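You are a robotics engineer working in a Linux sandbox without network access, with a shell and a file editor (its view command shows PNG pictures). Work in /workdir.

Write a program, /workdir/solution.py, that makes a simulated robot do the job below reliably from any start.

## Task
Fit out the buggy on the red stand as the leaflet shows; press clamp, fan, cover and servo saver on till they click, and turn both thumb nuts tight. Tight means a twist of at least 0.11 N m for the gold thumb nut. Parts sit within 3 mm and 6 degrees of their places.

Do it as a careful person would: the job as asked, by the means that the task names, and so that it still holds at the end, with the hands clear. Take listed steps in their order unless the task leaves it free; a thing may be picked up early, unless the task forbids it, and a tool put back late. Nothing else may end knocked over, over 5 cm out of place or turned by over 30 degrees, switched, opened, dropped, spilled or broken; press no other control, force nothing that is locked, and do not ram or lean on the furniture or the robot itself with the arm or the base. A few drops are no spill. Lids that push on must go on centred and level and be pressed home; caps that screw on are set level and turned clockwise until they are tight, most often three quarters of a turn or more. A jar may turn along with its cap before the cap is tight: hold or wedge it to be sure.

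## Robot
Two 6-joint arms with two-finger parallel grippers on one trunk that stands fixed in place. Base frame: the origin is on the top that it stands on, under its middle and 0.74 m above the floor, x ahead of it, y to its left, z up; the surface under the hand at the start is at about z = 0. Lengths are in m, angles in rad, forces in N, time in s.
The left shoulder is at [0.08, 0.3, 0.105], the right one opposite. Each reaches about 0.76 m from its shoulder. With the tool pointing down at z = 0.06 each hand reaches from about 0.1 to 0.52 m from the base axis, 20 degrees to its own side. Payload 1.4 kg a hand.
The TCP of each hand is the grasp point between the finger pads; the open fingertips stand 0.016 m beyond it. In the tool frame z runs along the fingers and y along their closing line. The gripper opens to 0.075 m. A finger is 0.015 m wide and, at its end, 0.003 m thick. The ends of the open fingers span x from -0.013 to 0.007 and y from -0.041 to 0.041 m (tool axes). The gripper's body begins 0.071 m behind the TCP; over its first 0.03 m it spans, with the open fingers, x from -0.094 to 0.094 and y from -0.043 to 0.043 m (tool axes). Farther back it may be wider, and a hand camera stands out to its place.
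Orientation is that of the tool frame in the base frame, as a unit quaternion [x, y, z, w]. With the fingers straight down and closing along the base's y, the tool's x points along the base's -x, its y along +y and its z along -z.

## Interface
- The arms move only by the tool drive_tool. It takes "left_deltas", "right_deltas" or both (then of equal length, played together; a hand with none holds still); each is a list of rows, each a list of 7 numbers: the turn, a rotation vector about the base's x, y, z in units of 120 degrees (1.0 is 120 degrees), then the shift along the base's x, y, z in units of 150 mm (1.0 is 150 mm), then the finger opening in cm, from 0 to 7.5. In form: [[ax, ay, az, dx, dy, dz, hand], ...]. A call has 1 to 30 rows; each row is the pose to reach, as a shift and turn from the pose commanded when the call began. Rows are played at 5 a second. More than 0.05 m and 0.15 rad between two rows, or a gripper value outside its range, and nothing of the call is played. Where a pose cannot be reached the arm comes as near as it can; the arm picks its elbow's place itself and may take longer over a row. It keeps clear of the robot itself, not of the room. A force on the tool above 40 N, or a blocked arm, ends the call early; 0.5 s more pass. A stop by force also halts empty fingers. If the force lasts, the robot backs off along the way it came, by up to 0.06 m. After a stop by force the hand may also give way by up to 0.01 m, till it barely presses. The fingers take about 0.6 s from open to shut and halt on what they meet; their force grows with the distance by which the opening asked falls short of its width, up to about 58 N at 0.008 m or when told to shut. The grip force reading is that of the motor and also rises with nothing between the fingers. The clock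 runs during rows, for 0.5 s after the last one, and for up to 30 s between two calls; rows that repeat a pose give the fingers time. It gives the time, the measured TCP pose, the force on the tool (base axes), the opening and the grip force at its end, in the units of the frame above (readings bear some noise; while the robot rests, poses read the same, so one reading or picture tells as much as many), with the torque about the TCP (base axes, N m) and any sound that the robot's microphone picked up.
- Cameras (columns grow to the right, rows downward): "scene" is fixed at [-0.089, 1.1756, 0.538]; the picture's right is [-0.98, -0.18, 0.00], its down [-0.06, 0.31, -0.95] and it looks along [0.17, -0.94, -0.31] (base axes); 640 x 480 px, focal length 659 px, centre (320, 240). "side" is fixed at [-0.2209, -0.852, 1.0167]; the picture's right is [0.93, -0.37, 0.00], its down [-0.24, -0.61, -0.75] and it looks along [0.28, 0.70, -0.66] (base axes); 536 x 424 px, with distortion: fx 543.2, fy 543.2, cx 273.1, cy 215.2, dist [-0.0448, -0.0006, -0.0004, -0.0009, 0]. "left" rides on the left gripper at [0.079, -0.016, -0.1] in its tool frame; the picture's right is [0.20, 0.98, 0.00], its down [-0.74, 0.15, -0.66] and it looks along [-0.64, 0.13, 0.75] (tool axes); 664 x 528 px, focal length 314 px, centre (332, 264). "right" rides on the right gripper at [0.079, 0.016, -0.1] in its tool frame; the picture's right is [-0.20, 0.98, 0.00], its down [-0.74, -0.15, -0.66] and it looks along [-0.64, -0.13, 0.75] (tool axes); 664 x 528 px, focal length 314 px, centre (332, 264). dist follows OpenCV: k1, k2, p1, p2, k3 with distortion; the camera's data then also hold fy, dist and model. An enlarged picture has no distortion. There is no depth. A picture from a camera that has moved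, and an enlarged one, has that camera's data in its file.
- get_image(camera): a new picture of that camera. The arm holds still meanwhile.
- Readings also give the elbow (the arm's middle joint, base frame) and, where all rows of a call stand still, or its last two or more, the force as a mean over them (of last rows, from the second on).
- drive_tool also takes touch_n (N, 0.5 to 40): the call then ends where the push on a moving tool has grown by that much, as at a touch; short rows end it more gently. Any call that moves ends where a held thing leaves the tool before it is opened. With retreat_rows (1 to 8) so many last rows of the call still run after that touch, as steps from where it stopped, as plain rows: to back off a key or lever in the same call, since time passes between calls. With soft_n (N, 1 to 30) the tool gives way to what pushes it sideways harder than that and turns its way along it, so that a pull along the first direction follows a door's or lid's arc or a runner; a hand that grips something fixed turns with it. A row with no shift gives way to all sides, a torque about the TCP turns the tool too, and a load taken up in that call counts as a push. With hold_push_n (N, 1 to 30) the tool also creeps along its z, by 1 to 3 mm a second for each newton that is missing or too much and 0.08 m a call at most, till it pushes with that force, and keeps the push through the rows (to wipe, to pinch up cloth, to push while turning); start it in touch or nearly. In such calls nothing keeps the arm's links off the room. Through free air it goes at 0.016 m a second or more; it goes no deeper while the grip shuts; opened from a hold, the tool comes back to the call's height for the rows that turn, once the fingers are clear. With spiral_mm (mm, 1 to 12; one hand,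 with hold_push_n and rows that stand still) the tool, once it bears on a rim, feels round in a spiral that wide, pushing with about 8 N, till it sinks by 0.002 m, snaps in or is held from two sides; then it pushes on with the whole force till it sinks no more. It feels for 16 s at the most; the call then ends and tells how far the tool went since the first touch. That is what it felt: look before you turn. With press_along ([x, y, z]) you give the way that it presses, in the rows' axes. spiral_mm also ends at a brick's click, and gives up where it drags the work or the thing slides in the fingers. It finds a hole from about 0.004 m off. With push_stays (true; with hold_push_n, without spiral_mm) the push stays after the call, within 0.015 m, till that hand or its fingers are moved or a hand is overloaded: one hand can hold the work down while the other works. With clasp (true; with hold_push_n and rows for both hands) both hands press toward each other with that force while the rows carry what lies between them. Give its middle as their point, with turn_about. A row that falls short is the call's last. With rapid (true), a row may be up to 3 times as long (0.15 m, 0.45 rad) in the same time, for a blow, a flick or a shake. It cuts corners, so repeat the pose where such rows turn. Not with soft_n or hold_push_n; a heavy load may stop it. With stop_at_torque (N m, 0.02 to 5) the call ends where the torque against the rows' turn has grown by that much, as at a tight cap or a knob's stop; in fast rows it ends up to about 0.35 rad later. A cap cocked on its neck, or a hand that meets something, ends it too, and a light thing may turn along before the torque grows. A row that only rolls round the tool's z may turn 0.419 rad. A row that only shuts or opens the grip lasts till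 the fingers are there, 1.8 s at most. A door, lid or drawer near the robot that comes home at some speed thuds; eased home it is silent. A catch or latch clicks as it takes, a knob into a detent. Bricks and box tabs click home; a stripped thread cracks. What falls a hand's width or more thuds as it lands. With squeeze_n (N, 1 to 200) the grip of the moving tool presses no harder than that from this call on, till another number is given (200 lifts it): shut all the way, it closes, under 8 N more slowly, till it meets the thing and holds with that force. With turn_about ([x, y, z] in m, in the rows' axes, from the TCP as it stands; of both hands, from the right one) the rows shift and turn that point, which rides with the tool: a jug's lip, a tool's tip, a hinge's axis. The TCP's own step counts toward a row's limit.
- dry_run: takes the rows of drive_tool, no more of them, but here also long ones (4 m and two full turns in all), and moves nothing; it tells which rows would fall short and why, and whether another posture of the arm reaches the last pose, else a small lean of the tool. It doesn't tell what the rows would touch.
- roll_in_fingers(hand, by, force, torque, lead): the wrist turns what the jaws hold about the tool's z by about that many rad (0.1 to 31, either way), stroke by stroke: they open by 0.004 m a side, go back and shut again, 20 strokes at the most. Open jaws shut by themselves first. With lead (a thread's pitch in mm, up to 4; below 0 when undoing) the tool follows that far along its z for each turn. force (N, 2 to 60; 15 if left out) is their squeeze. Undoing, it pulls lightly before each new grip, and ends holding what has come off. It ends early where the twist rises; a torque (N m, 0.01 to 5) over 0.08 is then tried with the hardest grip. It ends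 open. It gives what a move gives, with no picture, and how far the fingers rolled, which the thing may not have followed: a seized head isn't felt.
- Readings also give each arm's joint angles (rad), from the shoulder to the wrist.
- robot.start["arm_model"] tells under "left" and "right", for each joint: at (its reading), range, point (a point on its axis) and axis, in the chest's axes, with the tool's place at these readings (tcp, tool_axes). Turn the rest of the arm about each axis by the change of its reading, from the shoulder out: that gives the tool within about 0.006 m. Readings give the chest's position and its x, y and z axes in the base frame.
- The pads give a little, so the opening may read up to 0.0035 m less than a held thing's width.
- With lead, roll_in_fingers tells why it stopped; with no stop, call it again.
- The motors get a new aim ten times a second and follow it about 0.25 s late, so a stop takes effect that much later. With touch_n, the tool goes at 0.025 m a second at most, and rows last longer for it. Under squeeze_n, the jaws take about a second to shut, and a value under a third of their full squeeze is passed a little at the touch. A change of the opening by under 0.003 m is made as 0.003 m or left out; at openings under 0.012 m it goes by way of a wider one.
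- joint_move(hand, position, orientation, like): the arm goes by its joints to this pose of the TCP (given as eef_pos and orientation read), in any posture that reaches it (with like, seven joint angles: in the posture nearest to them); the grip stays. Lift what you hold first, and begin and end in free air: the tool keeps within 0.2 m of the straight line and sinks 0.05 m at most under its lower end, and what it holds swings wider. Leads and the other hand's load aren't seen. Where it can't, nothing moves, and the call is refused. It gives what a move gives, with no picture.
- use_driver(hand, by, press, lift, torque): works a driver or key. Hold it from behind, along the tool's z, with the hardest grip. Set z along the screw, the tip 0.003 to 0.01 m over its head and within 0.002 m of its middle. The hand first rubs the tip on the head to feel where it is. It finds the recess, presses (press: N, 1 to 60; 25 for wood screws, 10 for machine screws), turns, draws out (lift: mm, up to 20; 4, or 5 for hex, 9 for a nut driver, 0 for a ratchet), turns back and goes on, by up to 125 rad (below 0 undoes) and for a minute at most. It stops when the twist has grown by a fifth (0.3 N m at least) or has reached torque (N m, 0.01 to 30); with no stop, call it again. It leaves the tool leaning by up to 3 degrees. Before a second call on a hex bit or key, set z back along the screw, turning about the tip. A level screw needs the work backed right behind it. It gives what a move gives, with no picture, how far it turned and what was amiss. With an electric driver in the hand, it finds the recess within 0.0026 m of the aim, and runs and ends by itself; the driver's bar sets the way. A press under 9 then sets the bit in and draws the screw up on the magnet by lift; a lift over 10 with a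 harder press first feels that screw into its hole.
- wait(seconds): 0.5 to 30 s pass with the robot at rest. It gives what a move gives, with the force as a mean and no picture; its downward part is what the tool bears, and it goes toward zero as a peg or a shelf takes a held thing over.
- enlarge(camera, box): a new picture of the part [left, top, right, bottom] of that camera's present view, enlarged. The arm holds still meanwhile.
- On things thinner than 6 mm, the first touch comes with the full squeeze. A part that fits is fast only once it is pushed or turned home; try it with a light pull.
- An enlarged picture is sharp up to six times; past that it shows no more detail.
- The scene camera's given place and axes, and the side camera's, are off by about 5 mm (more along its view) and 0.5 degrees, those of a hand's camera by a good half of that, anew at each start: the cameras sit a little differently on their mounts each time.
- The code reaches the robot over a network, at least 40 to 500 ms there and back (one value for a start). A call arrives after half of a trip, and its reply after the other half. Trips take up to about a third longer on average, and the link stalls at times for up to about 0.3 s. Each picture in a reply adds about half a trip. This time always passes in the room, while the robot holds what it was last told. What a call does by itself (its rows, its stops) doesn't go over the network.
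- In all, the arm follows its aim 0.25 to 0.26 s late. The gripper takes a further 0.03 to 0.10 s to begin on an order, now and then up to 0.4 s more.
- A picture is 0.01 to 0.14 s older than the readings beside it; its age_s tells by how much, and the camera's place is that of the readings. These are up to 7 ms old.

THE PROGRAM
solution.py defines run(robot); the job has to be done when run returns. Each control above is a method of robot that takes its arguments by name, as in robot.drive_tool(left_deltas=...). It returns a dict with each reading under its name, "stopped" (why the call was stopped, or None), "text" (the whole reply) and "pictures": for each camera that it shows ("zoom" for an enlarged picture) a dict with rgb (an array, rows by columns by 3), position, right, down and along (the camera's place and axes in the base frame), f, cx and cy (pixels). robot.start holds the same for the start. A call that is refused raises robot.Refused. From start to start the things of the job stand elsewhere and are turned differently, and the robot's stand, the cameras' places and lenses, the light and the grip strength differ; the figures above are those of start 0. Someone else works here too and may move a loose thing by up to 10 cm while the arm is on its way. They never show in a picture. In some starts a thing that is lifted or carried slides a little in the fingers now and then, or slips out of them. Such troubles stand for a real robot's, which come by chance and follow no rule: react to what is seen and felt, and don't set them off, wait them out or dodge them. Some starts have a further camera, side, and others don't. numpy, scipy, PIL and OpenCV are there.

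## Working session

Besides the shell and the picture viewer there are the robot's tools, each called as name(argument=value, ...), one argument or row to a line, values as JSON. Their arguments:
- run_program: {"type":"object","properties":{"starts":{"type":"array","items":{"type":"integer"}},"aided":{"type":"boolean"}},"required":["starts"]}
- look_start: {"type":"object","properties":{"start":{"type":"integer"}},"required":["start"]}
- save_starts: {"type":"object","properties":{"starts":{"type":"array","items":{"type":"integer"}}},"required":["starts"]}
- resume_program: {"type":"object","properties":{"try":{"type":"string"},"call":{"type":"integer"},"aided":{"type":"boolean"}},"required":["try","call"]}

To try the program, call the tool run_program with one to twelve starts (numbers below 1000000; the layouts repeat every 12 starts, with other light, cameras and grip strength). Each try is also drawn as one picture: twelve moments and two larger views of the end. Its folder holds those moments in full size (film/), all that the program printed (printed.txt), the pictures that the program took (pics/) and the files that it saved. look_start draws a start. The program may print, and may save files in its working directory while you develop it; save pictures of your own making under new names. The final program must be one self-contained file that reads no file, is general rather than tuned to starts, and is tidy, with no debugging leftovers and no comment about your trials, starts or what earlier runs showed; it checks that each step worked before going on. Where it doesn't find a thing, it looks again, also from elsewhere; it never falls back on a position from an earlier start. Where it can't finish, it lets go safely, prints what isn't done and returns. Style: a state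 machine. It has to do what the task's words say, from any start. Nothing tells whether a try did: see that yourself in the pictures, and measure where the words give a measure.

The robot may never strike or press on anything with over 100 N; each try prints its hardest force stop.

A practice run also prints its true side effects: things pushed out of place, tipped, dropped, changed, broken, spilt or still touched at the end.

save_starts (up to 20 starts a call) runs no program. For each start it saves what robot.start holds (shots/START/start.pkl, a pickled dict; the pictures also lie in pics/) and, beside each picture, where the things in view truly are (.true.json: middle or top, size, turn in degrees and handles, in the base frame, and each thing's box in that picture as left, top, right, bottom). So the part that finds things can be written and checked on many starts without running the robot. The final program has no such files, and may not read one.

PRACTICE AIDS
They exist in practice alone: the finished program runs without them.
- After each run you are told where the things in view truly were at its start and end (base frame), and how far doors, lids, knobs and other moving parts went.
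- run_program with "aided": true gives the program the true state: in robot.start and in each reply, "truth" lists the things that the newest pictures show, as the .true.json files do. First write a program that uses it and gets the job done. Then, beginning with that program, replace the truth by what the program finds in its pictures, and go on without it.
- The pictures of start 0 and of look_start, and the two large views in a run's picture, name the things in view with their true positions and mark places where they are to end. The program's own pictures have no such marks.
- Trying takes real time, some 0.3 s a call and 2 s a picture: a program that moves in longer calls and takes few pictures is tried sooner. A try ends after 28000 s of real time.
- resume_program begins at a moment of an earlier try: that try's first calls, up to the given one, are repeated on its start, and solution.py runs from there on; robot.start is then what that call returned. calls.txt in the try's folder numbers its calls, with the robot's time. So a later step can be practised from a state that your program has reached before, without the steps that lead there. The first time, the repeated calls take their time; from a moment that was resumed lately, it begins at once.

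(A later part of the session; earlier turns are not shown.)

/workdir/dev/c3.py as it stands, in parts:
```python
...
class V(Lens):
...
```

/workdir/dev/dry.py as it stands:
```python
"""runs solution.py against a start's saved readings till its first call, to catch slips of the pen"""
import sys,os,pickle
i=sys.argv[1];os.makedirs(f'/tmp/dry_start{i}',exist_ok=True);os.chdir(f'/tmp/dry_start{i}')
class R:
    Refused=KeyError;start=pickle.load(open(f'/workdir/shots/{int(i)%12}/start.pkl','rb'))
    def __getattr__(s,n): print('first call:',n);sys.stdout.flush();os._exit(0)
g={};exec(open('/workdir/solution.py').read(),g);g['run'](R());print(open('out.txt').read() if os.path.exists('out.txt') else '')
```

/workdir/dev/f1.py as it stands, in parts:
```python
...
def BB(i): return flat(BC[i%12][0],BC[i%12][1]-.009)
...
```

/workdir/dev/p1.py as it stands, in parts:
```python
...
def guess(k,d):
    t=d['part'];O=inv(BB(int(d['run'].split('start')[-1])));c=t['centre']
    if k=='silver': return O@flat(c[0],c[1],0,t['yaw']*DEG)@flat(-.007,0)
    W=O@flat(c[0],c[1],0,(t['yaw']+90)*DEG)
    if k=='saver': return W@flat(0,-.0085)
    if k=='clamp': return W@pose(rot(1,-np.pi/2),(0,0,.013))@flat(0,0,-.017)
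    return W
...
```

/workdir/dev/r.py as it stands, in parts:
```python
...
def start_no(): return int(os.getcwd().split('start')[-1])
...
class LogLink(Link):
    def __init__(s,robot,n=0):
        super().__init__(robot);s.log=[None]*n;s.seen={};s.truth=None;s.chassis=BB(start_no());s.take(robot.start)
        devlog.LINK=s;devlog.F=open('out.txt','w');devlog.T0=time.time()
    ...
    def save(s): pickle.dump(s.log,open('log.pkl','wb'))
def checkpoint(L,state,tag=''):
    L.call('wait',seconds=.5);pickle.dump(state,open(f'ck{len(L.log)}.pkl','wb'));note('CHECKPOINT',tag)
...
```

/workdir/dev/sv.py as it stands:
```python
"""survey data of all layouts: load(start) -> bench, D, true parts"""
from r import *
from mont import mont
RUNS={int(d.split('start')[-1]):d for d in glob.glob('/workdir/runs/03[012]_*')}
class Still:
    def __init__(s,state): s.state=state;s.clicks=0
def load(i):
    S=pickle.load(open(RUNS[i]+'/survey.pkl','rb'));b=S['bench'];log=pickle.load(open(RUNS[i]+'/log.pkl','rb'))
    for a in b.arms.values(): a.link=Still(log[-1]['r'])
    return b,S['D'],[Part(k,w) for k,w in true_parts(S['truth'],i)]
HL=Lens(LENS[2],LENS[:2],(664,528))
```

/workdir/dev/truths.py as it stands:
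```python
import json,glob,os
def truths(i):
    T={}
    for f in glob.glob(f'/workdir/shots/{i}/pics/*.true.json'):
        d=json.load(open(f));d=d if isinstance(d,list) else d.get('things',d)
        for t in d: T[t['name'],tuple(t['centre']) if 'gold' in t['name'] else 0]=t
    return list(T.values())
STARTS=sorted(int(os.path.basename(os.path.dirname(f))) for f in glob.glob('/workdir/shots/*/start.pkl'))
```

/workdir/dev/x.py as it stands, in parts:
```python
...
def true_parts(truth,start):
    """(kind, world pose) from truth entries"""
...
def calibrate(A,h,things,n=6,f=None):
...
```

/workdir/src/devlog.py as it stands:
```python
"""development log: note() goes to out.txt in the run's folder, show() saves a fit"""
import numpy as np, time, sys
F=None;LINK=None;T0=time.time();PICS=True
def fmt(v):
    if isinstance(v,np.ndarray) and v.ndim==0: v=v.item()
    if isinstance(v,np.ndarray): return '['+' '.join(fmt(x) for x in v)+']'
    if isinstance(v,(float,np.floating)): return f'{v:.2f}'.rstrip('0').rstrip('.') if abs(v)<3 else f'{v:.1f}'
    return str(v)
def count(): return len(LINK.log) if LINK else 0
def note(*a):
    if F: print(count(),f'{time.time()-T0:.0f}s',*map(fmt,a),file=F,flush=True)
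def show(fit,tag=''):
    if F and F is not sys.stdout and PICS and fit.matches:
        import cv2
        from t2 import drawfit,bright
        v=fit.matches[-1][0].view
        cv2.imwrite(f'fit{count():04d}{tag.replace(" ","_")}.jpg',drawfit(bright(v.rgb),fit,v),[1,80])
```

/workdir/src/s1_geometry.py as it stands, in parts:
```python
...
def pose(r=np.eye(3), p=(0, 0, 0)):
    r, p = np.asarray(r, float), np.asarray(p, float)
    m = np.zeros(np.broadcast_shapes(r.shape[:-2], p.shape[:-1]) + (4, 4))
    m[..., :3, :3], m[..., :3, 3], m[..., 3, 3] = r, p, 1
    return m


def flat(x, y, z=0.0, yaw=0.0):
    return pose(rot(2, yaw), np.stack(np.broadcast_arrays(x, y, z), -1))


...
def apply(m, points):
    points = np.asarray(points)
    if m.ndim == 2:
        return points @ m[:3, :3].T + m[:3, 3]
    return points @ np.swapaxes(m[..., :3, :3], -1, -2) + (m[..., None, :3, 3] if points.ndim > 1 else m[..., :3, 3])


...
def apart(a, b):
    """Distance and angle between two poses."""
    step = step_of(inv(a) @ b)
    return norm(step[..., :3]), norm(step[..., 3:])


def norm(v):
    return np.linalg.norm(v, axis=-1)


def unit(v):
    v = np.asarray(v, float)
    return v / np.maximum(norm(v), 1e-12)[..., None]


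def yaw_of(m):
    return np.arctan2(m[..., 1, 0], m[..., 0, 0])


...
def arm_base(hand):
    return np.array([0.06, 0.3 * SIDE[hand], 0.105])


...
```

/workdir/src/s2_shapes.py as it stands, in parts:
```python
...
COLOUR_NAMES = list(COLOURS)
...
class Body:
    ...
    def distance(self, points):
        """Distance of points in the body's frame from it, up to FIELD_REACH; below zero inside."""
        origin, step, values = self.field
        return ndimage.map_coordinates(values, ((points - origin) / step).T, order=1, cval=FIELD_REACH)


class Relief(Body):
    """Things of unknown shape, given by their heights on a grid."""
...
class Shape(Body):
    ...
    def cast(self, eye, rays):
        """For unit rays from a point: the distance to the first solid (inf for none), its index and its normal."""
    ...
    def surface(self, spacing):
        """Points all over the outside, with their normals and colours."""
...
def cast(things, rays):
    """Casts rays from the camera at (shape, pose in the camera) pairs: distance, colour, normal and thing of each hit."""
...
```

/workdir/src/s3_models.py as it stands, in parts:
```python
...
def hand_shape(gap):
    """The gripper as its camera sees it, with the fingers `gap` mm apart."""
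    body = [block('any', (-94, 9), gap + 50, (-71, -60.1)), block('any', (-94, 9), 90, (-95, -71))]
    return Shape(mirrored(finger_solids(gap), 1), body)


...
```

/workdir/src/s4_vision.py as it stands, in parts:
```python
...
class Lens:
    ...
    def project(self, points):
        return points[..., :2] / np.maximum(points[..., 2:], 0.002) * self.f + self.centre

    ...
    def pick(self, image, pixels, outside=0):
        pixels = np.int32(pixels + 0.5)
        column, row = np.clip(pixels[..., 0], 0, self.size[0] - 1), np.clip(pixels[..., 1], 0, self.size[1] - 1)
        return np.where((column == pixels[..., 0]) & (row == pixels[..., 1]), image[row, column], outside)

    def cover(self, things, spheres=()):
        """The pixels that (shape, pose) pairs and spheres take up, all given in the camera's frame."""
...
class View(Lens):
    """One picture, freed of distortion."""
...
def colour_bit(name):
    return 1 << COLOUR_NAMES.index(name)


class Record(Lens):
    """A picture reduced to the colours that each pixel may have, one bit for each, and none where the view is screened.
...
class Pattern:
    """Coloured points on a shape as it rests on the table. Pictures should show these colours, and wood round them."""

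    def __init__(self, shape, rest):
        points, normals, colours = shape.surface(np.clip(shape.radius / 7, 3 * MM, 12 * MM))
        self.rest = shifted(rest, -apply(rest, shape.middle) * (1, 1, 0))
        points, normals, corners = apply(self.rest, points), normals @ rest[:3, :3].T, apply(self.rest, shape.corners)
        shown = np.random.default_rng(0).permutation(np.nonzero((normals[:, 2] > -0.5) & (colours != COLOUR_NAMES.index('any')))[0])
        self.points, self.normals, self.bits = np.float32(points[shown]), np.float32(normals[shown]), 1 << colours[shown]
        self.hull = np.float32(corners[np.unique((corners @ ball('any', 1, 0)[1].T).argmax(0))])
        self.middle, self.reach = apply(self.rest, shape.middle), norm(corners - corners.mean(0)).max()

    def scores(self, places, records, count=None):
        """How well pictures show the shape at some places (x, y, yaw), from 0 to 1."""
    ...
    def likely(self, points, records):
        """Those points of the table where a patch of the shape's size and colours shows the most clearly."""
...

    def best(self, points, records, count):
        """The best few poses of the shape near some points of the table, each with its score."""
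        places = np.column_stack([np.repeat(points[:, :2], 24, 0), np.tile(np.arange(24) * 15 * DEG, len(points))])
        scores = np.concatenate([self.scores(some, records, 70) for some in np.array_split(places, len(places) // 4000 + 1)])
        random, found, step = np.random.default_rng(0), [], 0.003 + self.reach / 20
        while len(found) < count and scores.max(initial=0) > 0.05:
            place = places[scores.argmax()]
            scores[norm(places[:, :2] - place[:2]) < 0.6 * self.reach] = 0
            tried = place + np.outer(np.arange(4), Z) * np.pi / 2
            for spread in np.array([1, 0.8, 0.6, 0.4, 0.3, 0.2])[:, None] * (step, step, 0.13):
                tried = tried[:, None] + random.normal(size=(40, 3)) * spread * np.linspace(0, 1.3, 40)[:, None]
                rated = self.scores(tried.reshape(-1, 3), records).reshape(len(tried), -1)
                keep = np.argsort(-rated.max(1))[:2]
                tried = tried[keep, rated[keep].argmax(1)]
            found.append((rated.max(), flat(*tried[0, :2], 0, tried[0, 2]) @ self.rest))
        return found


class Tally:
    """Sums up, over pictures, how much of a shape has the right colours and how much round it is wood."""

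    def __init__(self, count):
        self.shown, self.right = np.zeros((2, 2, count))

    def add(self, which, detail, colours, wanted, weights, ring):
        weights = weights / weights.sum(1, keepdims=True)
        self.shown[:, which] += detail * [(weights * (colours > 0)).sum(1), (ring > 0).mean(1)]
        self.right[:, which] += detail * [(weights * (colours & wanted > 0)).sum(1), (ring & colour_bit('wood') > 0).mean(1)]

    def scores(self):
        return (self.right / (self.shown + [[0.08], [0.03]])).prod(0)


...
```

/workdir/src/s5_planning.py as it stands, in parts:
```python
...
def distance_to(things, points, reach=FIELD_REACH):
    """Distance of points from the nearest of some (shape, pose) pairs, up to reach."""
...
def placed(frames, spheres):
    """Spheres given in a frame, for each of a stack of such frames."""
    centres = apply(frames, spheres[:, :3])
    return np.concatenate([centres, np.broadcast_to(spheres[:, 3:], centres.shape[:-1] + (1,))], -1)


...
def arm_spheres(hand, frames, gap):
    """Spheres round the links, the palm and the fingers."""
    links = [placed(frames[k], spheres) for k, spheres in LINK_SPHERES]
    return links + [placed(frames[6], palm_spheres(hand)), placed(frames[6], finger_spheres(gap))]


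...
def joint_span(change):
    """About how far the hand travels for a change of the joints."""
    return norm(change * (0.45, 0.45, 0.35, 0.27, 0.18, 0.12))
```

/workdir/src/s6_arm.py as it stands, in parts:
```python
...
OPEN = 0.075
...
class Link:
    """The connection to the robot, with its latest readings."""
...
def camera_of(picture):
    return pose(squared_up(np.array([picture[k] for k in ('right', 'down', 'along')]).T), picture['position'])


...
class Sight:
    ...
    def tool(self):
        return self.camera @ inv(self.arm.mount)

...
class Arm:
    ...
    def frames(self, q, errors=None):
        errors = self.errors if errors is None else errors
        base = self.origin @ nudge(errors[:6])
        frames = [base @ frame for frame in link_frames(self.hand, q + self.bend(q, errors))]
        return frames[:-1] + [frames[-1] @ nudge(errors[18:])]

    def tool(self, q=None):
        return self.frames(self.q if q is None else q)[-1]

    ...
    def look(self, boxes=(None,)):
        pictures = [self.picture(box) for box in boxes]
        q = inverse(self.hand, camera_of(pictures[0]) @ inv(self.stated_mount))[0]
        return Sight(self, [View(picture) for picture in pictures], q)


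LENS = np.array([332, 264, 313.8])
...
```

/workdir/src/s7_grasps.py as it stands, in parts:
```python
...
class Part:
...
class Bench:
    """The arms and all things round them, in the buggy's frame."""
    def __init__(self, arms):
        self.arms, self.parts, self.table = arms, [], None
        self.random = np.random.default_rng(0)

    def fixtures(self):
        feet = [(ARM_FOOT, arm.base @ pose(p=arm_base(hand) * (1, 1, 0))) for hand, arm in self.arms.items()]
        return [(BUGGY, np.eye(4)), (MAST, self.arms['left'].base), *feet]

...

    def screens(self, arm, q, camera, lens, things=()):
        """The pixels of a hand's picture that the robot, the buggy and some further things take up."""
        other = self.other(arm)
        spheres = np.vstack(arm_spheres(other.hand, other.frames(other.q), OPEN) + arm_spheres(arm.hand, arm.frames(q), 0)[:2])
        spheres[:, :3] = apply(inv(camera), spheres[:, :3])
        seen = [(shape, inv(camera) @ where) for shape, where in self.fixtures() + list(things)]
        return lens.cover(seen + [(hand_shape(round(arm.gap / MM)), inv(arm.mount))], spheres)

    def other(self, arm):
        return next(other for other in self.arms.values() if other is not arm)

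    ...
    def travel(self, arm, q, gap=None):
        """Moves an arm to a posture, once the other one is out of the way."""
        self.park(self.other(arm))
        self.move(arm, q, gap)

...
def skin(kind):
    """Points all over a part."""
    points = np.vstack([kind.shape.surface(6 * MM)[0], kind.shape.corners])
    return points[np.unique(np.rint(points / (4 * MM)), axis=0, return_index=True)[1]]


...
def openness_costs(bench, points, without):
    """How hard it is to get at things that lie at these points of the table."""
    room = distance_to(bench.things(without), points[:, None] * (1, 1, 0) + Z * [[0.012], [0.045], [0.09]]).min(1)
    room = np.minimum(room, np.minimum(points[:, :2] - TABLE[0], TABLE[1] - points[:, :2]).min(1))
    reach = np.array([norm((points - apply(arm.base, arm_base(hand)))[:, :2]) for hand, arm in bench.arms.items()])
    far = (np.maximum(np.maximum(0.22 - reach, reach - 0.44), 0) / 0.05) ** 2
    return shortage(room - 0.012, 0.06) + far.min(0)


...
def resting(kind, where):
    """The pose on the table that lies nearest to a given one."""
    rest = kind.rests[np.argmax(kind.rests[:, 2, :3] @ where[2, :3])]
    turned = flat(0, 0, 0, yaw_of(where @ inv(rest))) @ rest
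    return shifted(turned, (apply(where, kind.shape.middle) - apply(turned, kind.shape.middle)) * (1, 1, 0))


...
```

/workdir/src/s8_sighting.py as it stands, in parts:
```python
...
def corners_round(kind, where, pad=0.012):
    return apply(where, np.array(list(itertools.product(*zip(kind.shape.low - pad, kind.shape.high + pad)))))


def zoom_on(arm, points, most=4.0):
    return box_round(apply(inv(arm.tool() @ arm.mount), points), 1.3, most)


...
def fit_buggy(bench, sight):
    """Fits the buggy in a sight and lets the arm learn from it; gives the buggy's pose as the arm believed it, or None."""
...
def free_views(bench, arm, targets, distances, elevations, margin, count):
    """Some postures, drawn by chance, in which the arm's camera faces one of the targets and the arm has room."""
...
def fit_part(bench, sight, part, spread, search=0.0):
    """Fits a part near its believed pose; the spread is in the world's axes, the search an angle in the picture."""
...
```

```bash
cd /workdir; python - <<'E'
s=open('src/s4_vision.py').read()
s=s.replace('''    def __init__(self, shape, rest):
        points, normals, colours''','''    def __init__(self, shape, rest, turns=1):
        points, normals, colours''')
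s=s.replace('''        self.middle, self.reach = apply(self.rest, shape.middle), norm(corners - corners.mean(0)).max()
''','''        self.middle, self.reach = apply(self.rest, shape.middle), norm(corners - corners.mean(0)).max()
        self.yaws = np.arange(24 // turns) * 15 * DEG
''')
a=s.index('    def best(self, points, records, count):');b=s.index('class Tally:')
s=s[:a]+'''    def best(self, points, records, count):
        """The best few spots for the shape near some points of the table, each in all quarter turns: scores and poses."""
        places = np.column_stack([np.repeat(points[:, :2], len(self.yaws), 0), np.tile(self.yaws, len(points))])
        scores = np.concatenate([self.scores(some, records, 70) for some in np.array_split(places, len(places) // 4000 + 1)])
        random, found, step = np.random.default_rng(0), [], 0.003 + self.reach / 20
        for _ in range(count):
            if scores.max(initial=0) < 0.05:
                break
            tried = places[scores.argmax()] + np.outer(self.yaws[::6], Z)
            scores[norm(places[:, :2] - tried[0, :2]) < 0.6 * self.reach] = 0
            for spread in np.array([1, 0.8, 0.6, 0.4, 0.3, 0.2])[:, None] * (step, step, 0.13):
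                tried = tried[:, None] + random.normal(size=(30, 3)) * spread * np.linspace(0, 1.3, 30)[:, None]
                rated = self.scores(tried.reshape(-1, 3), records).reshape(len(tried), -1)
                tried = tried[np.arange(len(tried)), rated.argmax(1)]
            found += zip(rated.max(1), flat(tried[:, 0], tried[:, 1], 0, tried[:, 2]) @ self.rest)
        return found


'''+s[b:]
open('src/s4_vision.py','w').write(s)

s=open('src/s7_grasps.py').read()
s=s.replace('''    room = np.minimum(room, np.minimum(points[:, :2] - TABLE[0], TABLE[1] - points[:, :2]).min(1))
''','''    room = np.minimum(room, bench.table.openness(points) + 0.02)
''')
s=s.replace('''        self.arms, self.parts, self.table = arms, [], None
''','''        self.arms, self.parts, self.buggy, self.table = arms, [], [], None
''')
s=s.replace("return [(BUGGY, np.eye(4)), (MAST, self.arms['left'].base), *feet]","return [*self.buggy, (MAST, self.arms['left'].base), *feet]")
a=s.index('    def screens(self');b=s.index('    def other(self')
s=s[:a]+'''    def screens(self, camera, lens, arm=None, q=None):
        """The pixels of a picture that known things take up. A hand's camera is given with its arm and that arm's posture."""
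        things = [(shape, inv(camera) @ where) for shape, where in self.fixtures() + [part.thing for part in self.parts]]
        spheres = [arm_spheres(other.hand, other.frames(other.q), OPEN) for other in self.arms.values() if other is not arm]
        if arm:
            spheres.append(arm_spheres(arm.hand, arm.frames(q), 0)[:2])
            things.append((hand_shape(round(arm.gap / MM)), inv(arm.mount)))
        return lens.cover(things, placed(inv(camera), np.vstack(sum(spheres, []))))

'''+s[b:]
open('src/s7_grasps.py','w').write(s)
E
cat > src/s10_finder.py <<'E'
from s9_handling import *  # DEV
from devtruth import judge  # DEV

# ----------------------------------------------------------------------------------------------------------------------
# The table: how high unknown things may stand on it
# ----------------------------------------------------------------------------------------------------------------------
CELL = 0.008


class Table:
    def __init__(self, base):
        """Till the table is seen, all ahead of the arms' feet counts as piled up, and more so towards the back."""
        grid = np.stack(np.meshgrid(np.arange(-0.16, 0.8, CELL), np.arange(-0.85, 0.9, CELL), 0, indexing='ij'), -1)[:, :, 0]
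        ahead = grid[..., 0]
        self.base, self.corner, self.cells = base, grid[0, 0], apply(base, grid)
        self.heights = np.where(ahead > 0.14, np.clip(0.12 + 2.2 * (ahead - 0.47), 0.12, 0.5), 0)
        self.bare = np.zeros(ahead.shape, bool)
        reach = np.min([norm((grid - arm_base(hand))[..., :2]) for hand in HANDS], 0)
        self.within_reach = self.cells[(ahead > -0.05) & (reach < 0.62)]

    @functools.cached_property
    def clutter(self):
        return Relief(self.corner, CELL, self.heights), self.base

    def lower(self, cells, heights):
        self.heights[cells] = np.minimum(self.heights[cells], heights)
        vars(self).pop('clutter', None)

    def carve(self, record):
        """Nothing stands where the line of sight to bare wood passes."""
        wood = cv2.erode(np.uint8(record.colours & colour_bit('wood') > 0), np.ones((5, 5)))
        _, labels, sizes, _ = cv2.connectedComponentsWithStats(wood)
        wood = (sizes[labels, cv2.CC_STAT_AREA] > 1200) & (labels > 0)
        seen, up = np.float32(apply(inv(record.camera), self.cells)), np.float32(record.camera[2, :3])
        self.bare |= record.pick(wood, record.project(seen), False)
        cells, levels = self.heights > 0, np.arange(0, record.camera[2, 3], CELL, dtype=np.float32)
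        free = record.pick(wood, record.project(seen[cells, None] + levels[:, None] * up), False)
        self.lower(cells, np.where(free, levels, np.inf).min(1))

    def trim(self):
        """Nothing stands beyond the table's edges."""
        ends = [np.nonzero(self.bare.sum(axis) > 5)[0][[0, -1]] for axis in (1, 0)]
        beyond = np.ones_like(self.bare)
        beyond[tuple(slice(first, last + 1) for first, last in ends)] = False
        self.lower(beyond, 0)

    def account_for(self, shape, where, margin):
        """A known thing is no clutter."""
        local = apply(inv(where), self.cells + Z * apply(where, shape.middle)[2])
        cells = norm(np.maximum(np.maximum(shape.low - local, local - shape.high), 0)) < margin
        self.bare |= cells
        self.lower(cells, 0)

    def openness(self, points):
        """How far the bare table reaches round some points."""
        index = (apply(inv(self.base), points) - self.corner)[:, :2].T / CELL
        return ndimage.map_coordinates(ndimage.distance_transform_edt(ndimage.binary_closing(self.bare)), index, order=1) * CELL


# ----------------------------------------------------------------------------------------------------------------------
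# Finding the buggy and the parts
# ----------------------------------------------------------------------------------------------------------------------
SMALL_LENS = Lens(LENS[2] / 3, LENS[:2] / 3, np.int32(LENS[:2] / 1.5))
KIT_RANGE = 0.46


@functools.cache
def patterns(kind):
    return [Pattern(kind.shape, rest, kind.turns) for rest in kind.rests[:2]]


def clearness(camera, lens, screened, points):
    """How well points show in a picture, from 0 to 1."""
    seen = apply(inv(camera), points)
    steepness = (camera[2, 3] - points[:, 2]) / norm(seen)
    return (1 - lens.pick(screened, lens.project(seen), 1)) * np.clip(2.4 - 4 * norm(seen), 0, 1) * (0.6 + 0.4 * steepness)


def best_view(bench, arms, points, worth, distances, elevations):
    """The arm and the posture from which the most of some points show, and the worth of those that do."""
    targets, choices = bench.random.choice(points, 200, p=worth / worth.sum()), [(0, 0, None, None)]
    for arm in arms:
        for q in free_views(bench, arm, targets, distances, elevations, 0.03, 60):
            camera = arm.tool(q) @ arm.mount
            gain = worth @ clearness(camera, SMALL_LENS, bench.screens(camera, SMALL_LENS, arm, q), points)
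            choices.append((gain / (4 + joint_span(q - arm.q)), gain, arm, q))
    return max(choices, key=lambda choice: choice[0])[1:]


class Finder:
    """Looks over the table for the parts that are not accounted for."""

    def __init__(self, bench):
        self.bench, cells = bench, bench.table.within_reach
        self.cells = cells[(norm(cells) < KIT_RANGE) & (BUGGY.distance(cells) > 0.005)]
        self.forget()

    def forget(self, near=None):
        """Begins anew, as things have moved; they are looked for first near a given point."""
        self.records, self.inspected, self.looks = [], [], np.zeros(len(self.cells))
        self.interest = np.ones(len(self.cells)) if near is None else 0.3 + 8 * np.exp(-(norm(self.cells - near * (1, 1, 0)) / 0.12) ** 2)

    def missing(self):
        return [kind for kind in KIT if sum(part.kind is kind for part in self.bench.parts) < len(kind.seats)]

    def record(self, sight, view):
        screened = self.bench.screens(sight.camera, view, sight.arm, sight.q)
        return Record(view, sight.camera, cv2.dilate(screened, np.ones((5, 5))))

    def keep(self, sight):
        record = self.record(sight, sight.views[0])
        self.records.append(record)
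        self.looks += clearness(record.camera, record, np.uint8(record.colours == 0), self.cells + Z * 0.006)
        self.bench.table.carve(record)

    def visit(self, arm, q, detail=None):
        self.bench.travel(arm, q, OPEN)
        sight = arm.look([None] if detail is None else [None, zoom_on(arm, detail)])
        fit_buggy(self.bench, sight)
        self.keep(sight)
        return sight

    def explore(self, least, arms=None):
        """Takes the view that shows the most of what has been seen the least; tells whether there was one worth taking."""
        worth = self.interest * np.maximum(1 - self.looks / 1.8, 0) ** 2
        worth *= np.where((np.abs(self.cells[:, :2]) < BUGGY.high[:2] + 0.02).all(1), 5, 1)
        if not worth.any():
            return False
        gain, arm, q = best_view(self.bench, arms or self.bench.arms.values(), self.cells[worth > 0] + Z * 0.006, worth[worth > 0],
                                 [0.2, 0.26, 0.33, 0.42], [15, 22, 30, 45, 60, 75, 88])
        note('explore', gain, worth.sum())  # DEV
        if gain > least:
            self.visit(arm, q)
        return gain > least

    def guesses(self):
        """Where the missing parts seem to lie, the clearest first: score, kind and pose."""
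        found = [(score, kind, where) for kind in self.missing() for pattern in patterns(kind)
                 for score, where in pattern.best(pattern.likely(self.cells, self.records), self.records, 4)]
        return sorted(found, key=lambda guess: -guess[0])

    def follow_up(self, least):
        """Has a close look at each guess that is clear enough, and adds the parts that it finds there to the bench."""
        for score, kind, where in self.guesses():
            middle = apply(where, kind.shape.middle)
            again = sum(norm(middle - spot) < 0.02 and score < old + 0.1 for spot, old in self.inspected)
            if score > least and kind in self.missing() and not again and distance_to(self.bench.things(), middle[None], 0.02)[0] > -1:
                if distance_to([part.thing for part in self.bench.parts], middle[None])[0] > 0.004:
                    self.inspected.append((middle, score))
                    note('guess', kind.name, score, middle[:2] * 1000)  # DEV
                    self.inspect(kind, where)

    def inspect(self, kind, where):
        """Looks closely at a spot where a part may lie, and adds what lies there to the bench."""
        points = apply(where, skin(kind))[::5]
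        distances = np.array([0.15, 0.19, 0.24]) + kind.shape.radius / 2
        _, arm, q = best_view(self.bench, self.bench.arms.values(), points, np.ones(len(points)), distances, [15, 25, 35, 50, 65])
        if arm:
            sight = self.visit(arm, q, corners_round(kind, where, 0.025))
            part = self.identify(sight, apply(where, kind.shape.middle), 0.012 + kind.shape.radius / 6)
            if part:
                self.bench.parts.append(part)
                self.bench.table.account_for(*part.thing, 0.012 + 0.5 * part.kind.shape.high[2])

    def identify(self, sight, middle, leeway):
        """The missing part that a close view shows near a point, if there is one."""
        records = [self.record(sight, sight.views[-1])]
        near = self.cells[norm(self.cells - middle * (1, 1, 0)) < leeway]
        guesses = sorted([(score, kind, where) for kind in self.missing() for pattern in patterns(kind)
                          for score, where in pattern.best(near, records, 1)], key=lambda guess: -guess[0])
        best = 0, None
        for score, kind, where in guesses[:6]:
            if score > max(0.2, 0.6 * guesses[0][0]):
                part = Part(kind, where)
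                fit = fit_part(self.bench, sight, part, [0.004, 0.004, 0.001, 0.006, 0.006, 0.15])
                part.where = resting(kind, sight.camera @ fit.where)
                judge(part, score, fit)  # DEV
                best = max(best, (np.sqrt(score) * fit.score * min(1, fit.points / 60), part), key=lambda choice: choice[0])
        note('identified', best[0], best[1] and best[1].kind.name)  # DEV
        return best[1] if best[0] > 0.3 else None
E
cat >> src/devtruth.py <<'E'
def judge(part,score,fit):
    """a candidate against all the truth seen so far"""
    L=devlog.LINK
    if not L or not getattr(L,'seen',None): return note('   cand',part.kind.name,score,fit.score,fit.points)
    from x import true_parts
    T=[w for k,w in true_parts(list(L.seen.values()),L.start) if k is part.kind];s='FALSE'
    for w in T:
        d=apply(part.where,part.kind.shape.middle)-apply(w,part.kind.shape.middle);a=min(apart(part.where@v,w)[1] for v in part.kind.alike)/DEG
        if norm(d)<.02: s=('TRUE' if a<12 or part.kind is NUT else 'TURNED')+' '+devlog.fmt(d[:2]*1000)+' %.0f'%a
    note('   cand',part.kind.name.replace(' ','_'),score,fit.score,fit.points,s)
E
sed -i "s/super().__init__(robot);s.log=\[None\]\*n;/super().__init__(robot);s.start=start_no();s.log=[None]*n;/" dev/r.py
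cat > solution.py <<'E'
import sys; sys.path.insert(0,'/workdir/dev')
from r import *
def run(robot):
    L=LogLink(robot);A={h:Arm(L,h) for h in HANDS};b=Bench(A);O=inv(BB(start_no()))
    for a in A.values(): a.origin=O
    T=b.table=Table(O);b.buggy=[(BUGGY,np.eye(4))];F=Finder(b)
    try:
        for a in list(A.values())[::-1]:
            for s in calibrate(b,a,5): F.keep(s)
        T.account_for(BUGGY,np.eye(4),.02)
        for k in range(16):
            if not F.explore(60): break
        T.trim()
        for k in range(5):
            F.follow_up(.25)
            note('missing',[k.name for k in F.missing()])
            if not F.missing(): break
            for j in range(3): F.explore(1)
        R=F.records;F.records=[];checkpoint(L,b)
    except Exception: traceback.print_exc(file=devlog.F)
    L.save()
E
python dev/dry.py 12
```

```text
first call: drive_tool
```

```bash
cd /workdir; cat > dev/c4.py <<'E'
from c3 import *
ims=[]
for i in eval(sys.argv[1]):
    b,D,P=load(i);b.buggy=[(BUGGY,np.eye(4))];T=b.table=Table(inv(BB(i)));R=records(b,D);t=time.time()
    for r in R: T.carve(r)
    t1=time.time()-t;T.account_for(BUGGY,np.eye(4),.02);T.trim()
    for p in P: T.account_for(*p.thing,.012+.5*p.kind.shape.high[2])
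    t=time.time();T.clutter;print(i,'%.1f %.1f'%(t1,time.time()-t))
    im=cv2.applyColorMap(np.uint8(np.sqrt(np.clip(T.heights/.3,0,1))*255),cv2.COLORMAP_JET);im[T.heights==0]=60;im[T.bare]=200
    im=cv2.resize(im[::-1,::-1],None,fx=3,fy=3,interpolation=0)
    for p in P:
        c=(apply(BB(i),apply(p.where,p.kind.shape.corners))-T.corner)/CELL+.5;c=np.int32(np.c_[T.bare.shape[1]-c[:,1],T.bare.shape[0]-c[:,0]]*3);cv2.polylines(im,[cv2.convexHull(c)],True,(0,0,0))
    ims.append(im)
cv2.imwrite('pics/a.png',np.vstack([np.hstack(ims[k:k+3]) for k in range(0,len(ims),3)]))
E
python dev/c4.py "[12,1,15,17,18,19,20,22,23]"
```

```text
12 0.4 0.5
1 0.4 0.5
15 0.5 0.4
17 0.4 0.3
18 0.4 0.4
19 0.4 0.3
20 0.4 0.4
22 0.4 0.3
23 0.4 0.4
```

View /workdir/pics/a.png

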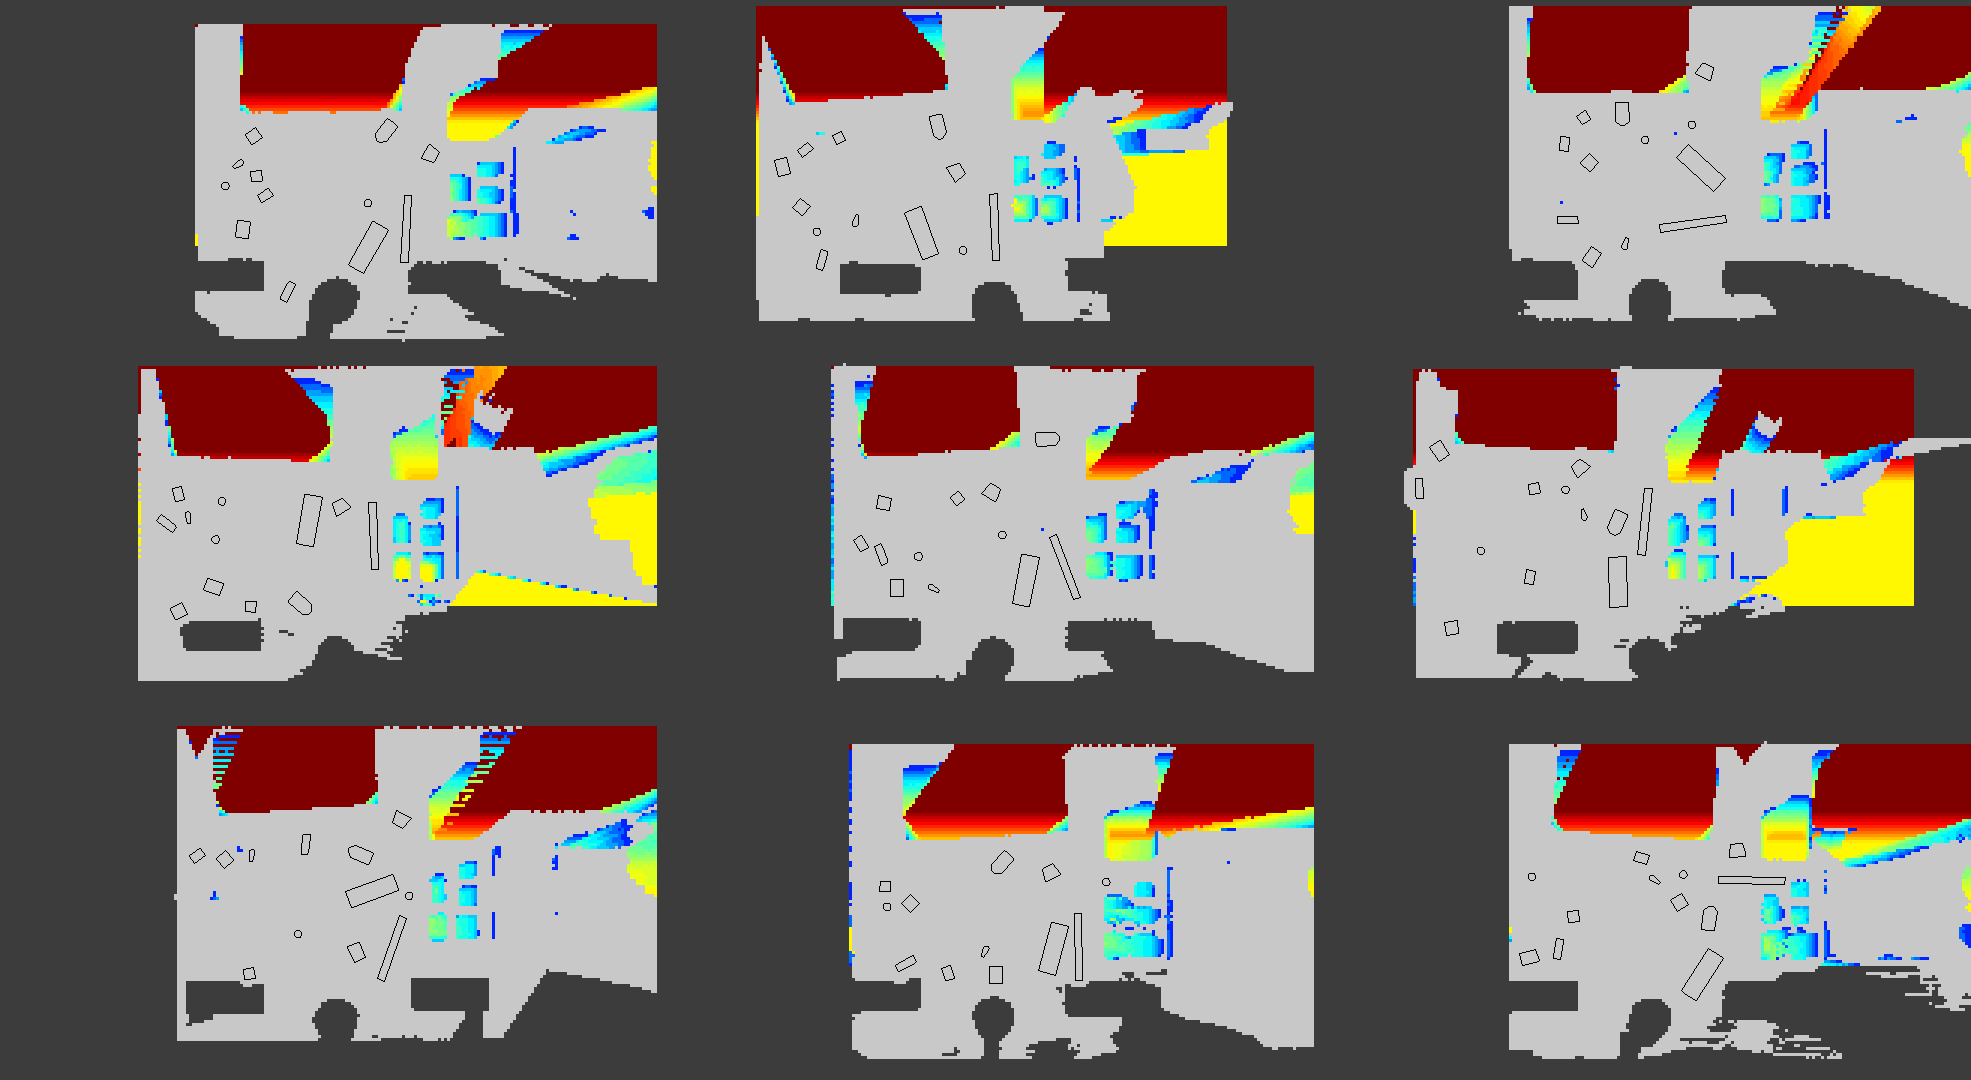

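```bash
cd /workdir; python - <<'E'
s=open('src/s10_finder.py').read()
s=s.replace('''        return Relief(self.corner, CELL, self.heights), self.base
''','''        solid = np.where(self.heights < 0.025, ndimage.grey_opening(self.heights, (3, 3)), self.heights)
        return Relief(self.corner, CELL, solid), self.base
''')
s=s.replace("slice(first, last + 1) for","slice(first + 2, last - 1) for")
open('src/s10_finder.py','w').write(s)
E
cat > dev/c5.py <<'E'
"""buggy from the start pictures"""
from r import *
from truths import STARTS
class Fake:
    def __init__(s,st): s.start=st
t=time.time();pat=Pattern(BUGGY,np.eye(4));print(len(pat.points),time.time()-t)
for i in eval(sys.argv[1]):
    st=pickle.load(open(f'/workdir/shots/{i}/start.pkl','rb'));L=Link(Fake(st));b=Bench({h:Arm(L,h) for h in HANDS});T=b.table=Table(np.eye(4));s=f'{i:2d}'
    R={}
    for n,p in st['pictures'].items():
        v=View(p);a=b.arms.get(n);R[n]=Record(v,camera_of(p),b.screens(camera_of(p),v,a,a and a.q))
    for use in (list(R),['scene','left','right']):
        t=time.time();c=T.within_reach;c=c[(np.rint(c[:,:2]/CELL)%3==np.rint(c[0,:2]/CELL)%3).all(1)]
        F=sorted(pat.best(c,[R[n] for n in use],2),key=lambda x:-x[0]);s+=' | '
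        for sc,w in F[:3]: d=inv(BB(i))@w;s+=' %d(%d,%d,%d)'%(sc*100,*d[:2,3]*1000,yaw_of(d)/DEG)
    print(s,'%.1fs'%(time.time()-t),flush=True)
E
python dev/c5.py "STARTS[:15]" > /tmp/o1 & python dev/c5.py "STARTS[15:]" > /tmp/o2; wait; cat /tmp/o1 /tmp/o2
```

```text
2371 3.198275089263916
 0 |  24(-239,602,-170) 22(-237,603,10) 17(88,394,73) |  27(-236,603,-170) 25(-236,603,10) 19(17,593,179) 0.6s
 1 |  24(-167,569,7) 23(-235,562,-160) 20(198,-425,-166) |  25(-208,558,-157) 24(-224,570,16) 20(-162,570,97) 0.7s
 2 |  17(196,-444,-16) 16(221,-416,60) 15(126,503,-149) |  16(119,499,-142) 16(158,-472,112) 15(151,497,36) 0.7s
 3 |  17(41,433,55) 17(231,-461,-165) 17(220,-400,69) |  20(239,-397,77) 17(9,430,29) 17(231,-461,-165) 0.7s
 4 |  20(-109,502,-101) 17(-62,484,77) 16(274,210,-72) |  21(273,-436,-118) 21(286,-432,69) 18(282,210,-73) 0.9s
 5 |  29(35,630,165) 25(36,636,-11) 23(9,635,79) |  32(-122,624,178) 30(35,630,166) 27(36,636,-11) 0.9s
 6 |  32(-1,3,0) 22(233,-434,51) 21(-11,10,165) |  22(250,-432,38) 22(281,-381,86) 22(255,-441,-131) 1.4s
 7 |  52(0,4,0) 42(0,5,179) 20(-26,28,-89) |  53(0,3,0) 44(0,7,179) 25(-25,30,-85) 1.3s
 8 |  21(223,-475,2) 20(229,-475,-178) 20(198,-432,-104) |  21(234,-400,80) 21(205,-423,-93) 21(110,-414,-101) 1.1s
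 9 |  20(93,428,64) 20(-176,521,-179) 18(-181,521,0) |  20(-167,537,-177) 20(112,439,67) 19(-134,526,8) 0.8s
10 |  20(-78,507,84) 19(-82,521,-98) 16(210,-400,7) |  19(-77,187,-133) 16(210,-400,7) 15(-77,185,44) 0.8s
11 |  22(-249,561,-178) 19(-228,565,12) 14(90,-339,82) |  21(-248,550,-162) 20(-245,566,10) 14(142,-316,-159) 1.0s
12 |  19(111,399,72) 17(108,411,-110) 16(206,-402,13) |  19(98,386,78) 18(90,385,-106) 17(109,351,-31) 1.0s
14 |  18(116,437,66) 18(280,-441,59) 17(246,-445,-121) |  22(113,429,74) 19(279,-441,59) 18(281,-438,-119) 0.9s
15 |  21(275,-394,76) 17(263,-415,-106) 17(190,-350,-175) |  20(222,-407,69) 18(207,-410,-102) 16(231,-456,1) 1.2s
2371 3.286025047302246
16 |  23(-152,528,0) 21(-150,518,178) 18(116,452,-122) |  20(104,461,60) 20(115,451,-122) 17(193,-493,-27) 0.7s
17 |  28(-9,59,177) 26(-6,43,-2) 20(234,-476,-179) |  29(-8,54,177) 26(-10,55,-1) 23(-92,539,177) 0.7s
18 |  22(232,-475,10) 21(-243,528,-147) 20(235,-435,-110) |  22(226,-469,1) 21(262,-435,-88) 20(224,-474,-178) 0.7s
19 |  51(0,4,-1) 42(1,13,177) 21(-22,22,-85) |  54(0,4,-1) 45(1,13,177) 22(-22,22,-85) 0.7s
20 |  19(224,-411,70) 19(-400,-12,54) 19(206,-425,-97) |  23(276,-382,81) 21(251,-440,-113) 20(201,-430,-14) 0.8s
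21 |  35(-4,1,0) 28(-3,2,178) 21(101,398,73) |  20(102,398,72) 17(154,-493,124) 16(129,423,165) 1.0s
22 |  22(43,571,164) 21(45,576,-10) 19(114,473,61) |  21(154,596,177) 21(41,573,165) 20(55,577,-10) 0.9s
23 |  21(111,407,77) 19(229,-434,61) 18(115,400,-103) |  20(108,404,73) 18(121,391,-101) 17(103,406,163) 0.9s
24 |  18(244,-445,-120) 17(256,-435,62) 14(-110,519,-121) |  18(245,-441,-121) 17(255,-434,63) 14(-110,519,-121) 0.9s
26 |  17(253,-437,60) 16(147,449,132) 16(250,-453,-123) |  19(109,418,75) 17(131,418,-98) 15(94,423,165) 0.9s
27 |  18(228,-416,66) 18(209,-403,-91) 15(65,407,79) |  18(61,404,80) 18(228,-416,66) 16(61,427,163) 1.0s
28 |  23(-8,-12,-14) 21(-4,4,166) 17(160,-386,-119) |  17(162,-386,-119) 16(164,-390,59) 16(109,441,29) 0.9s
29 |  30(-2,60,174) 27(-4,54,-6) 21(-12,74,107) |  30(-2,60,174) 27(-4,53,-6) 22(-12,74,107) 0.9s
30 |  23(200,-465,-14) 22(227,-424,65) 21(-381,361,112) |  24(254,-431,-102) 23(274,-424,73) 18(253,-429,-10) 0.9s
31 |  53(-3,3,-1) 25(37,-2,162) 24(-37,78,-92) |  39(12,7,-11) 33(9,14,167) 21(28,-122,-162) 1.1s
```

```bash
cd /workdir; python - <<'E'
s=open('src/s4_vision.py').read()
s=s.replace('''        shown = np.random.default_rng(0).permutation(np.nonzero((normals[:, 2] > -0.5) & (colours != COLOUR_NAMES.index('any')))[0])
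''','''        chances = (normals[:, 2] + 0.5).clip(0) * (colours != COLOUR_NAMES.index('any')) / np.bincount(colours)[colours] ** 0.7
        shown = np.random.default_rng(0).choice(len(points), min(300, np.count_nonzero(chances)), False, chances / chances.sum())
''')
open('src/s4_vision.py','w').write(s)
E
cat > dev/c5.py <<'E'
"""buggy from one hand picture of an uncalibrated arm"""
from c3 import *
pat=Pattern(BUGGY,np.eye(4))
for i in eval(sys.argv[1]):
    b,D,P=load(i);b.buggy=[];T=b.table=Table(np.eye(4));s=f'{i:2d}';t=time.time()
    for a in b.arms.values(): a.origin=np.eye(4);a.errors=a.errors*0
    for n in (0,1,5,6,10,11,12):
        d=D[n];a=b.arms[d['hand']];cam=a.tool(d['q'])@a.mount;v=V(d['rgb']);r=Record(v,cam,v.cover([(hand_shape(75),inv(a.mount))]))
        c=T.within_reach;c=c[(np.rint(c[:,:2]/CELL)%3==np.rint(c[0,:2]/CELL)%3).all(1)]
        F=sorted(pat.best(c,[r],2),key=lambda x:-x[0]);s+=' |'
        for sc,w in F[:2]: e=inv(BB(i))@w;s+=' %d(%d,%d)'%(sc*100,norm(e[:2,3])*1000,yaw_of(e)/DEG)
    print(s,'%.1fs'%(time.time()-t),flush=True)
E
python dev/c5.py "[12,1,14,15,16,17]" > /tmp/o1 & python dev/c5.py "[18,19,20,21,22,23]" > /tmp/o2; wait; cat /tmp/o1 /tmp/o2
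```

```text
12 | 35(60,-177) 28(57,5) | 43(33,-2) 41(29,179) | 38(14,1) 36(4,177) | 34(20,169) 32(7,-11) | 41(508,170) 36(439,-85) | 18(89,-59) 17(135,49) | 27(276,-2) 25(299,-177) 2.1s
 1 | 31(14,14) 30(9,175) | 26(43,-35) 24(13,43) | 37(85,177) 32(86,-15) | 35(31,12) 29(125,-96) | 20(443,31) 18(428,-135) | 17(286,105) 16(147,90) | 32(463,138) 29(410,-131) 2.2s
14 | 46(4,2) 31(16,-172) | 51(6,2) 42(7,178) | 30(55,0) 29(47,-162) | 33(69,-96) 32(50,154) | 33(434,-171) 32(455,6) | 20(538,0) 19(550,155) | 24(18,3) 19(42,179) 2.7s
15 | 32(72,33) 30(184,-163) | 27(64,31) 27(132,122) | 37(47,7) 36(52,-165) | 35(27,10) 33(39,-174) | 29(25,121) 29(15,-146) | 37(423,-87) 36(426,92) | 22(57,31) 18(409,-120) 2.5s
16 | 36(114,117) 29(138,1) | 33(20,153) 30(6,-25) | 39(11,-2) 37(29,177) | 33(11,4) 27(23,-164) | 35(462,-159) 33(442,-90) | 16(344,-143) 13(338,135) | 13(23,148) 12(360,38) 2.1s
17 | 31(24,-178) 26(36,-16) | 39(18,2) 36(10,-177) | 33(108,80) 32(119,-96) | 52(16,-6) 39(19,167) | 21(142,-87) 19(120,-140) | 23(380,76) 20(399,171) | 15(419,169) 14(369,6) 2.5s
18 | 34(7,175) 33(13,3) | 34(7,174) 32(131,135) | 32(80,94) 30(82,-88) | 43(38,0) 34(66,-93) | 20(373,104) 17(384,-78) | 21(280,32) 16(268,112) | 37(419,91) 33(420,-88) 1.9s
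19 | 35(8,1) 32(8,-179) | 25(23,-115) 24(20,151) | 35(59,18) 35(59,-162) | 33(20,172) 31(13,-9) | 19(143,80) 18(158,-94) | 26(449,-166) 25(453,17) | 33(513,1) 32(512,175) 1.9s
20 | 40(6,0) 31(6,-177) | 33(14,-18) 29(15,159) | 32(66,29) 32(88,-59) | 31(22,166) 29(27,-12) | 31(453,44) 27(462,157) | 15(438,55) 15(381,147) | 14(110,95) 11(382,-149) 3.0s
21 | 30(107,-72) 28(80,-144) | 39(35,0) 37(31,-176) | 46(0,-1) 39(3,178) | 37(26,3) 35(18,176) | 33(459,-164) 31(451,18) | 37(423,-89) 34(400,93) | 20(316,-2) 18(116,-66) 2.2s
22 | 27(96,29) 27(96,-74) | 30(43,16) 23(112,-118) | 41(13,0) 39(18,-177) | 33(70,-60) 25(66,122) | 40(417,-89) 36(419,98) | 18(471,5) 18(166,127) | 38(494,-179) 38(497,3) 2.1s
23 | 34(65,0) 31(61,-179) | 40(31,-2) 34(47,-172) | 41(16,0) 33(23,-177) | 32(86,-69) 30(25,145) | 32(480,0) 32(447,92) | 27(260,42) 18(283,-26) | 22(81,36) 18(71,-68) 2.2s
```

```bash
cd /workdir; cat > dev/c5.py <<'E'
"""buggy from one hand picture of an uncalibrated arm"""
from c3 import *
@functools.cache
def buggy_marks():
    points, normals, colours = BUGGY.surface(6 * MM)
    tops = points[normals[:, 2] > 0.7], colours[normals[:, 2] > 0.7]
    eye = 10 * Z
    free = BUGGY.cast(eye, unit(tops[0] - eye))[0] > norm(tops[0] - eye) - 0.001
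    marks = {name: tops[0][free & (tops[1] == COLOUR_NAMES.index(name))] for name in ('blue', 'stand', 'black', 'plate')}
    return {name: np.float32(np.random.default_rng(0).choice(some, 30)) for name, some in marks.items()}
def buggy_guess(record, cells):
    gaps = {name: cv2.distanceTransform(np.uint8(record.colours & colour_bit(name) == 0), cv2.DIST_L2, 3) for name in buggy_marks()}
    random = np.random.default_rng(0)
    places = np.c_[random.choice(cells, 40000)[:, :2], random.uniform(0, 2 * np.pi, 40000)]
    for leeway in (0.05, 0.035, 0.02, 0.012, 0.012):
        local, scores = np.float32(inv(record.camera) @ flat(places[:, 0], places[:, 1], 0, places[:, 2])), 1
        for name, marks in buggy_marks().items():
            nearness = np.where(record.colours > 0, np.exp(-(gaps[name] / (leeway * record.f)) ** 2), np.float32(0.3))
            scores = scores * record.pick(nearness, record.project(apply(local, marks)), 0.3).mean(1)
        best = places[np.argsort(-scores)[:150]]
        places = (best[:, None] + random.normal(size=(150, 40, 3)) * leeway * np.array([0.25, 0.25, 2.5])).reshape(-1, 3)
    return scores.max(), flat(*best[0, :2], 0, best[0, 2])
for i in eval(sys.argv[1]):
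    b,D,P=load(i);b.buggy=[];T=b.table=Table(np.eye(4));s=f'{i:2d}';t=time.time()
    for a in b.arms.values(): a.origin=np.eye(4);a.errors=a.errors*0
    for n in (0,1,2,5,6,7,10,11,12,13):
        d=D[n];a=b.arms[d['hand']];cam=a.tool(d['q'])@a.mount;v=V(d['rgb']);r=Record(v,cam,v.cover([(hand_shape(75),inv(a.mount))]))
        sc,w=buggy_guess(r,T.within_reach);e=inv(BB(i))@w;s+=' %d(%d,%d)'%(sc*100,norm(e[:2,3])*1000,yaw_of(e)/DEG)
    print(s,'%.1fs'%(time.time()-t),flush=True)
E
python dev/c5.py "[12,1,14,15,16,17]" > /tmp/o1 & python dev/c5.py "[18,19,20,21,22,23]" > /tmp/o2; wait; cat /tmp/o1 /tmp/o2
```

```text
12 37(14,-2) 40(24,-1) 23(17,0) 45(2,3) 53(5,1) 31(9,4) 2(256,-65) 3(22,-2) 2(113,-70) 2(279,109) 17.1s
 1 32(17,0) 42(27,1) 26(14,0) 24(10,-2) 53(9,-3) 12(11,-2) 2(549,44) 2(350,47) 2(506,-129) 3(339,143) 5.1s
14 45(4,0) 68(5,1) 39(3,1) 51(2,0) 51(18,0) 30(14,2) 1(347,-133) 2(224,-24) 3(142,-110) 1(141,69) 5.4s
15 43(3,2) 41(9,4) 14(4,4) 27(16,1) 40(37,-2) 8(16,-2) 4(12,0) 3(122,24) 3(102,127) 1(46,4) 5.1s
16 39(13,-3) 61(8,-1) 35(4,0) 30(12,-4) 45(19,-6) 40(20,-3) 2(433,-120) 1(857,130) 2(125,-96) 10(828,-115) 5.2s
17 53(6,2) 42(6,3) 28(12,1) 29(6,-7) 51(16,-6) 44(8,-6) 2(33,173) 1(482,-43) 1(238,-105) 5(60,9) 5.1s
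18 45(4,-3) 52(7,-2) 23(16,0) 49(4,-2) 55(23,0) 38(12,0) 1(420,-58) 1(333,-114) 1(496,-149) 1(408,-49) 18.9s
19 37(11,-1) 43(28,0) 48(16,-1) 46(9,-2) 51(6,-2) 8(6,0) 2(312,-165) 2(430,-10) 1(32,150) 38(7,-2) 5.8s
20 45(3,-2) 45(14,-3) 30(14,-4) 52(7,0) 49(11,-2) 39(5,0) 4(328,-177) 1(369,111) 2(983,-65) 2(371,89) 5.1s
21 34(13,-2) 54(19,-1) 27(16,-3) 45(2,-1) 44(16,-2) 44(13,0) 2(383,-24) 1(465,-55) 5(273,118) 2(422,-45) 5.2s
22 35(15,-3) 49(14,-4) 54(18,-4) 48(5,1) 49(14,1) 30(16,5) 1(26,-172) 5(322,100) 2(355,-6) 1(304,-52) 5.4s
23 19(27,-4) 27(41,2) 22(29,3) 42(8,1) 48(7,0) 32(5,1) 2(317,-48) 2(274,-112) 4(18,-16) 1(189,-5) 5.0s/workdir/dev/c5.py:18: RuntimeWarning: overflow encountered in square
  nearness = np.where(record.colours > 0, np.exp(-(gaps[name] / (leeway * record.f)) ** 2), np.float32(0.3))
/workdir/dev/c5.py:18: RuntimeWarning: overflow encountered in square
  nearness = np.where(record.colours > 0, np.exp(-(gaps[name] / (leeway * record.f)) ** 2), np.float32(0.3))
```

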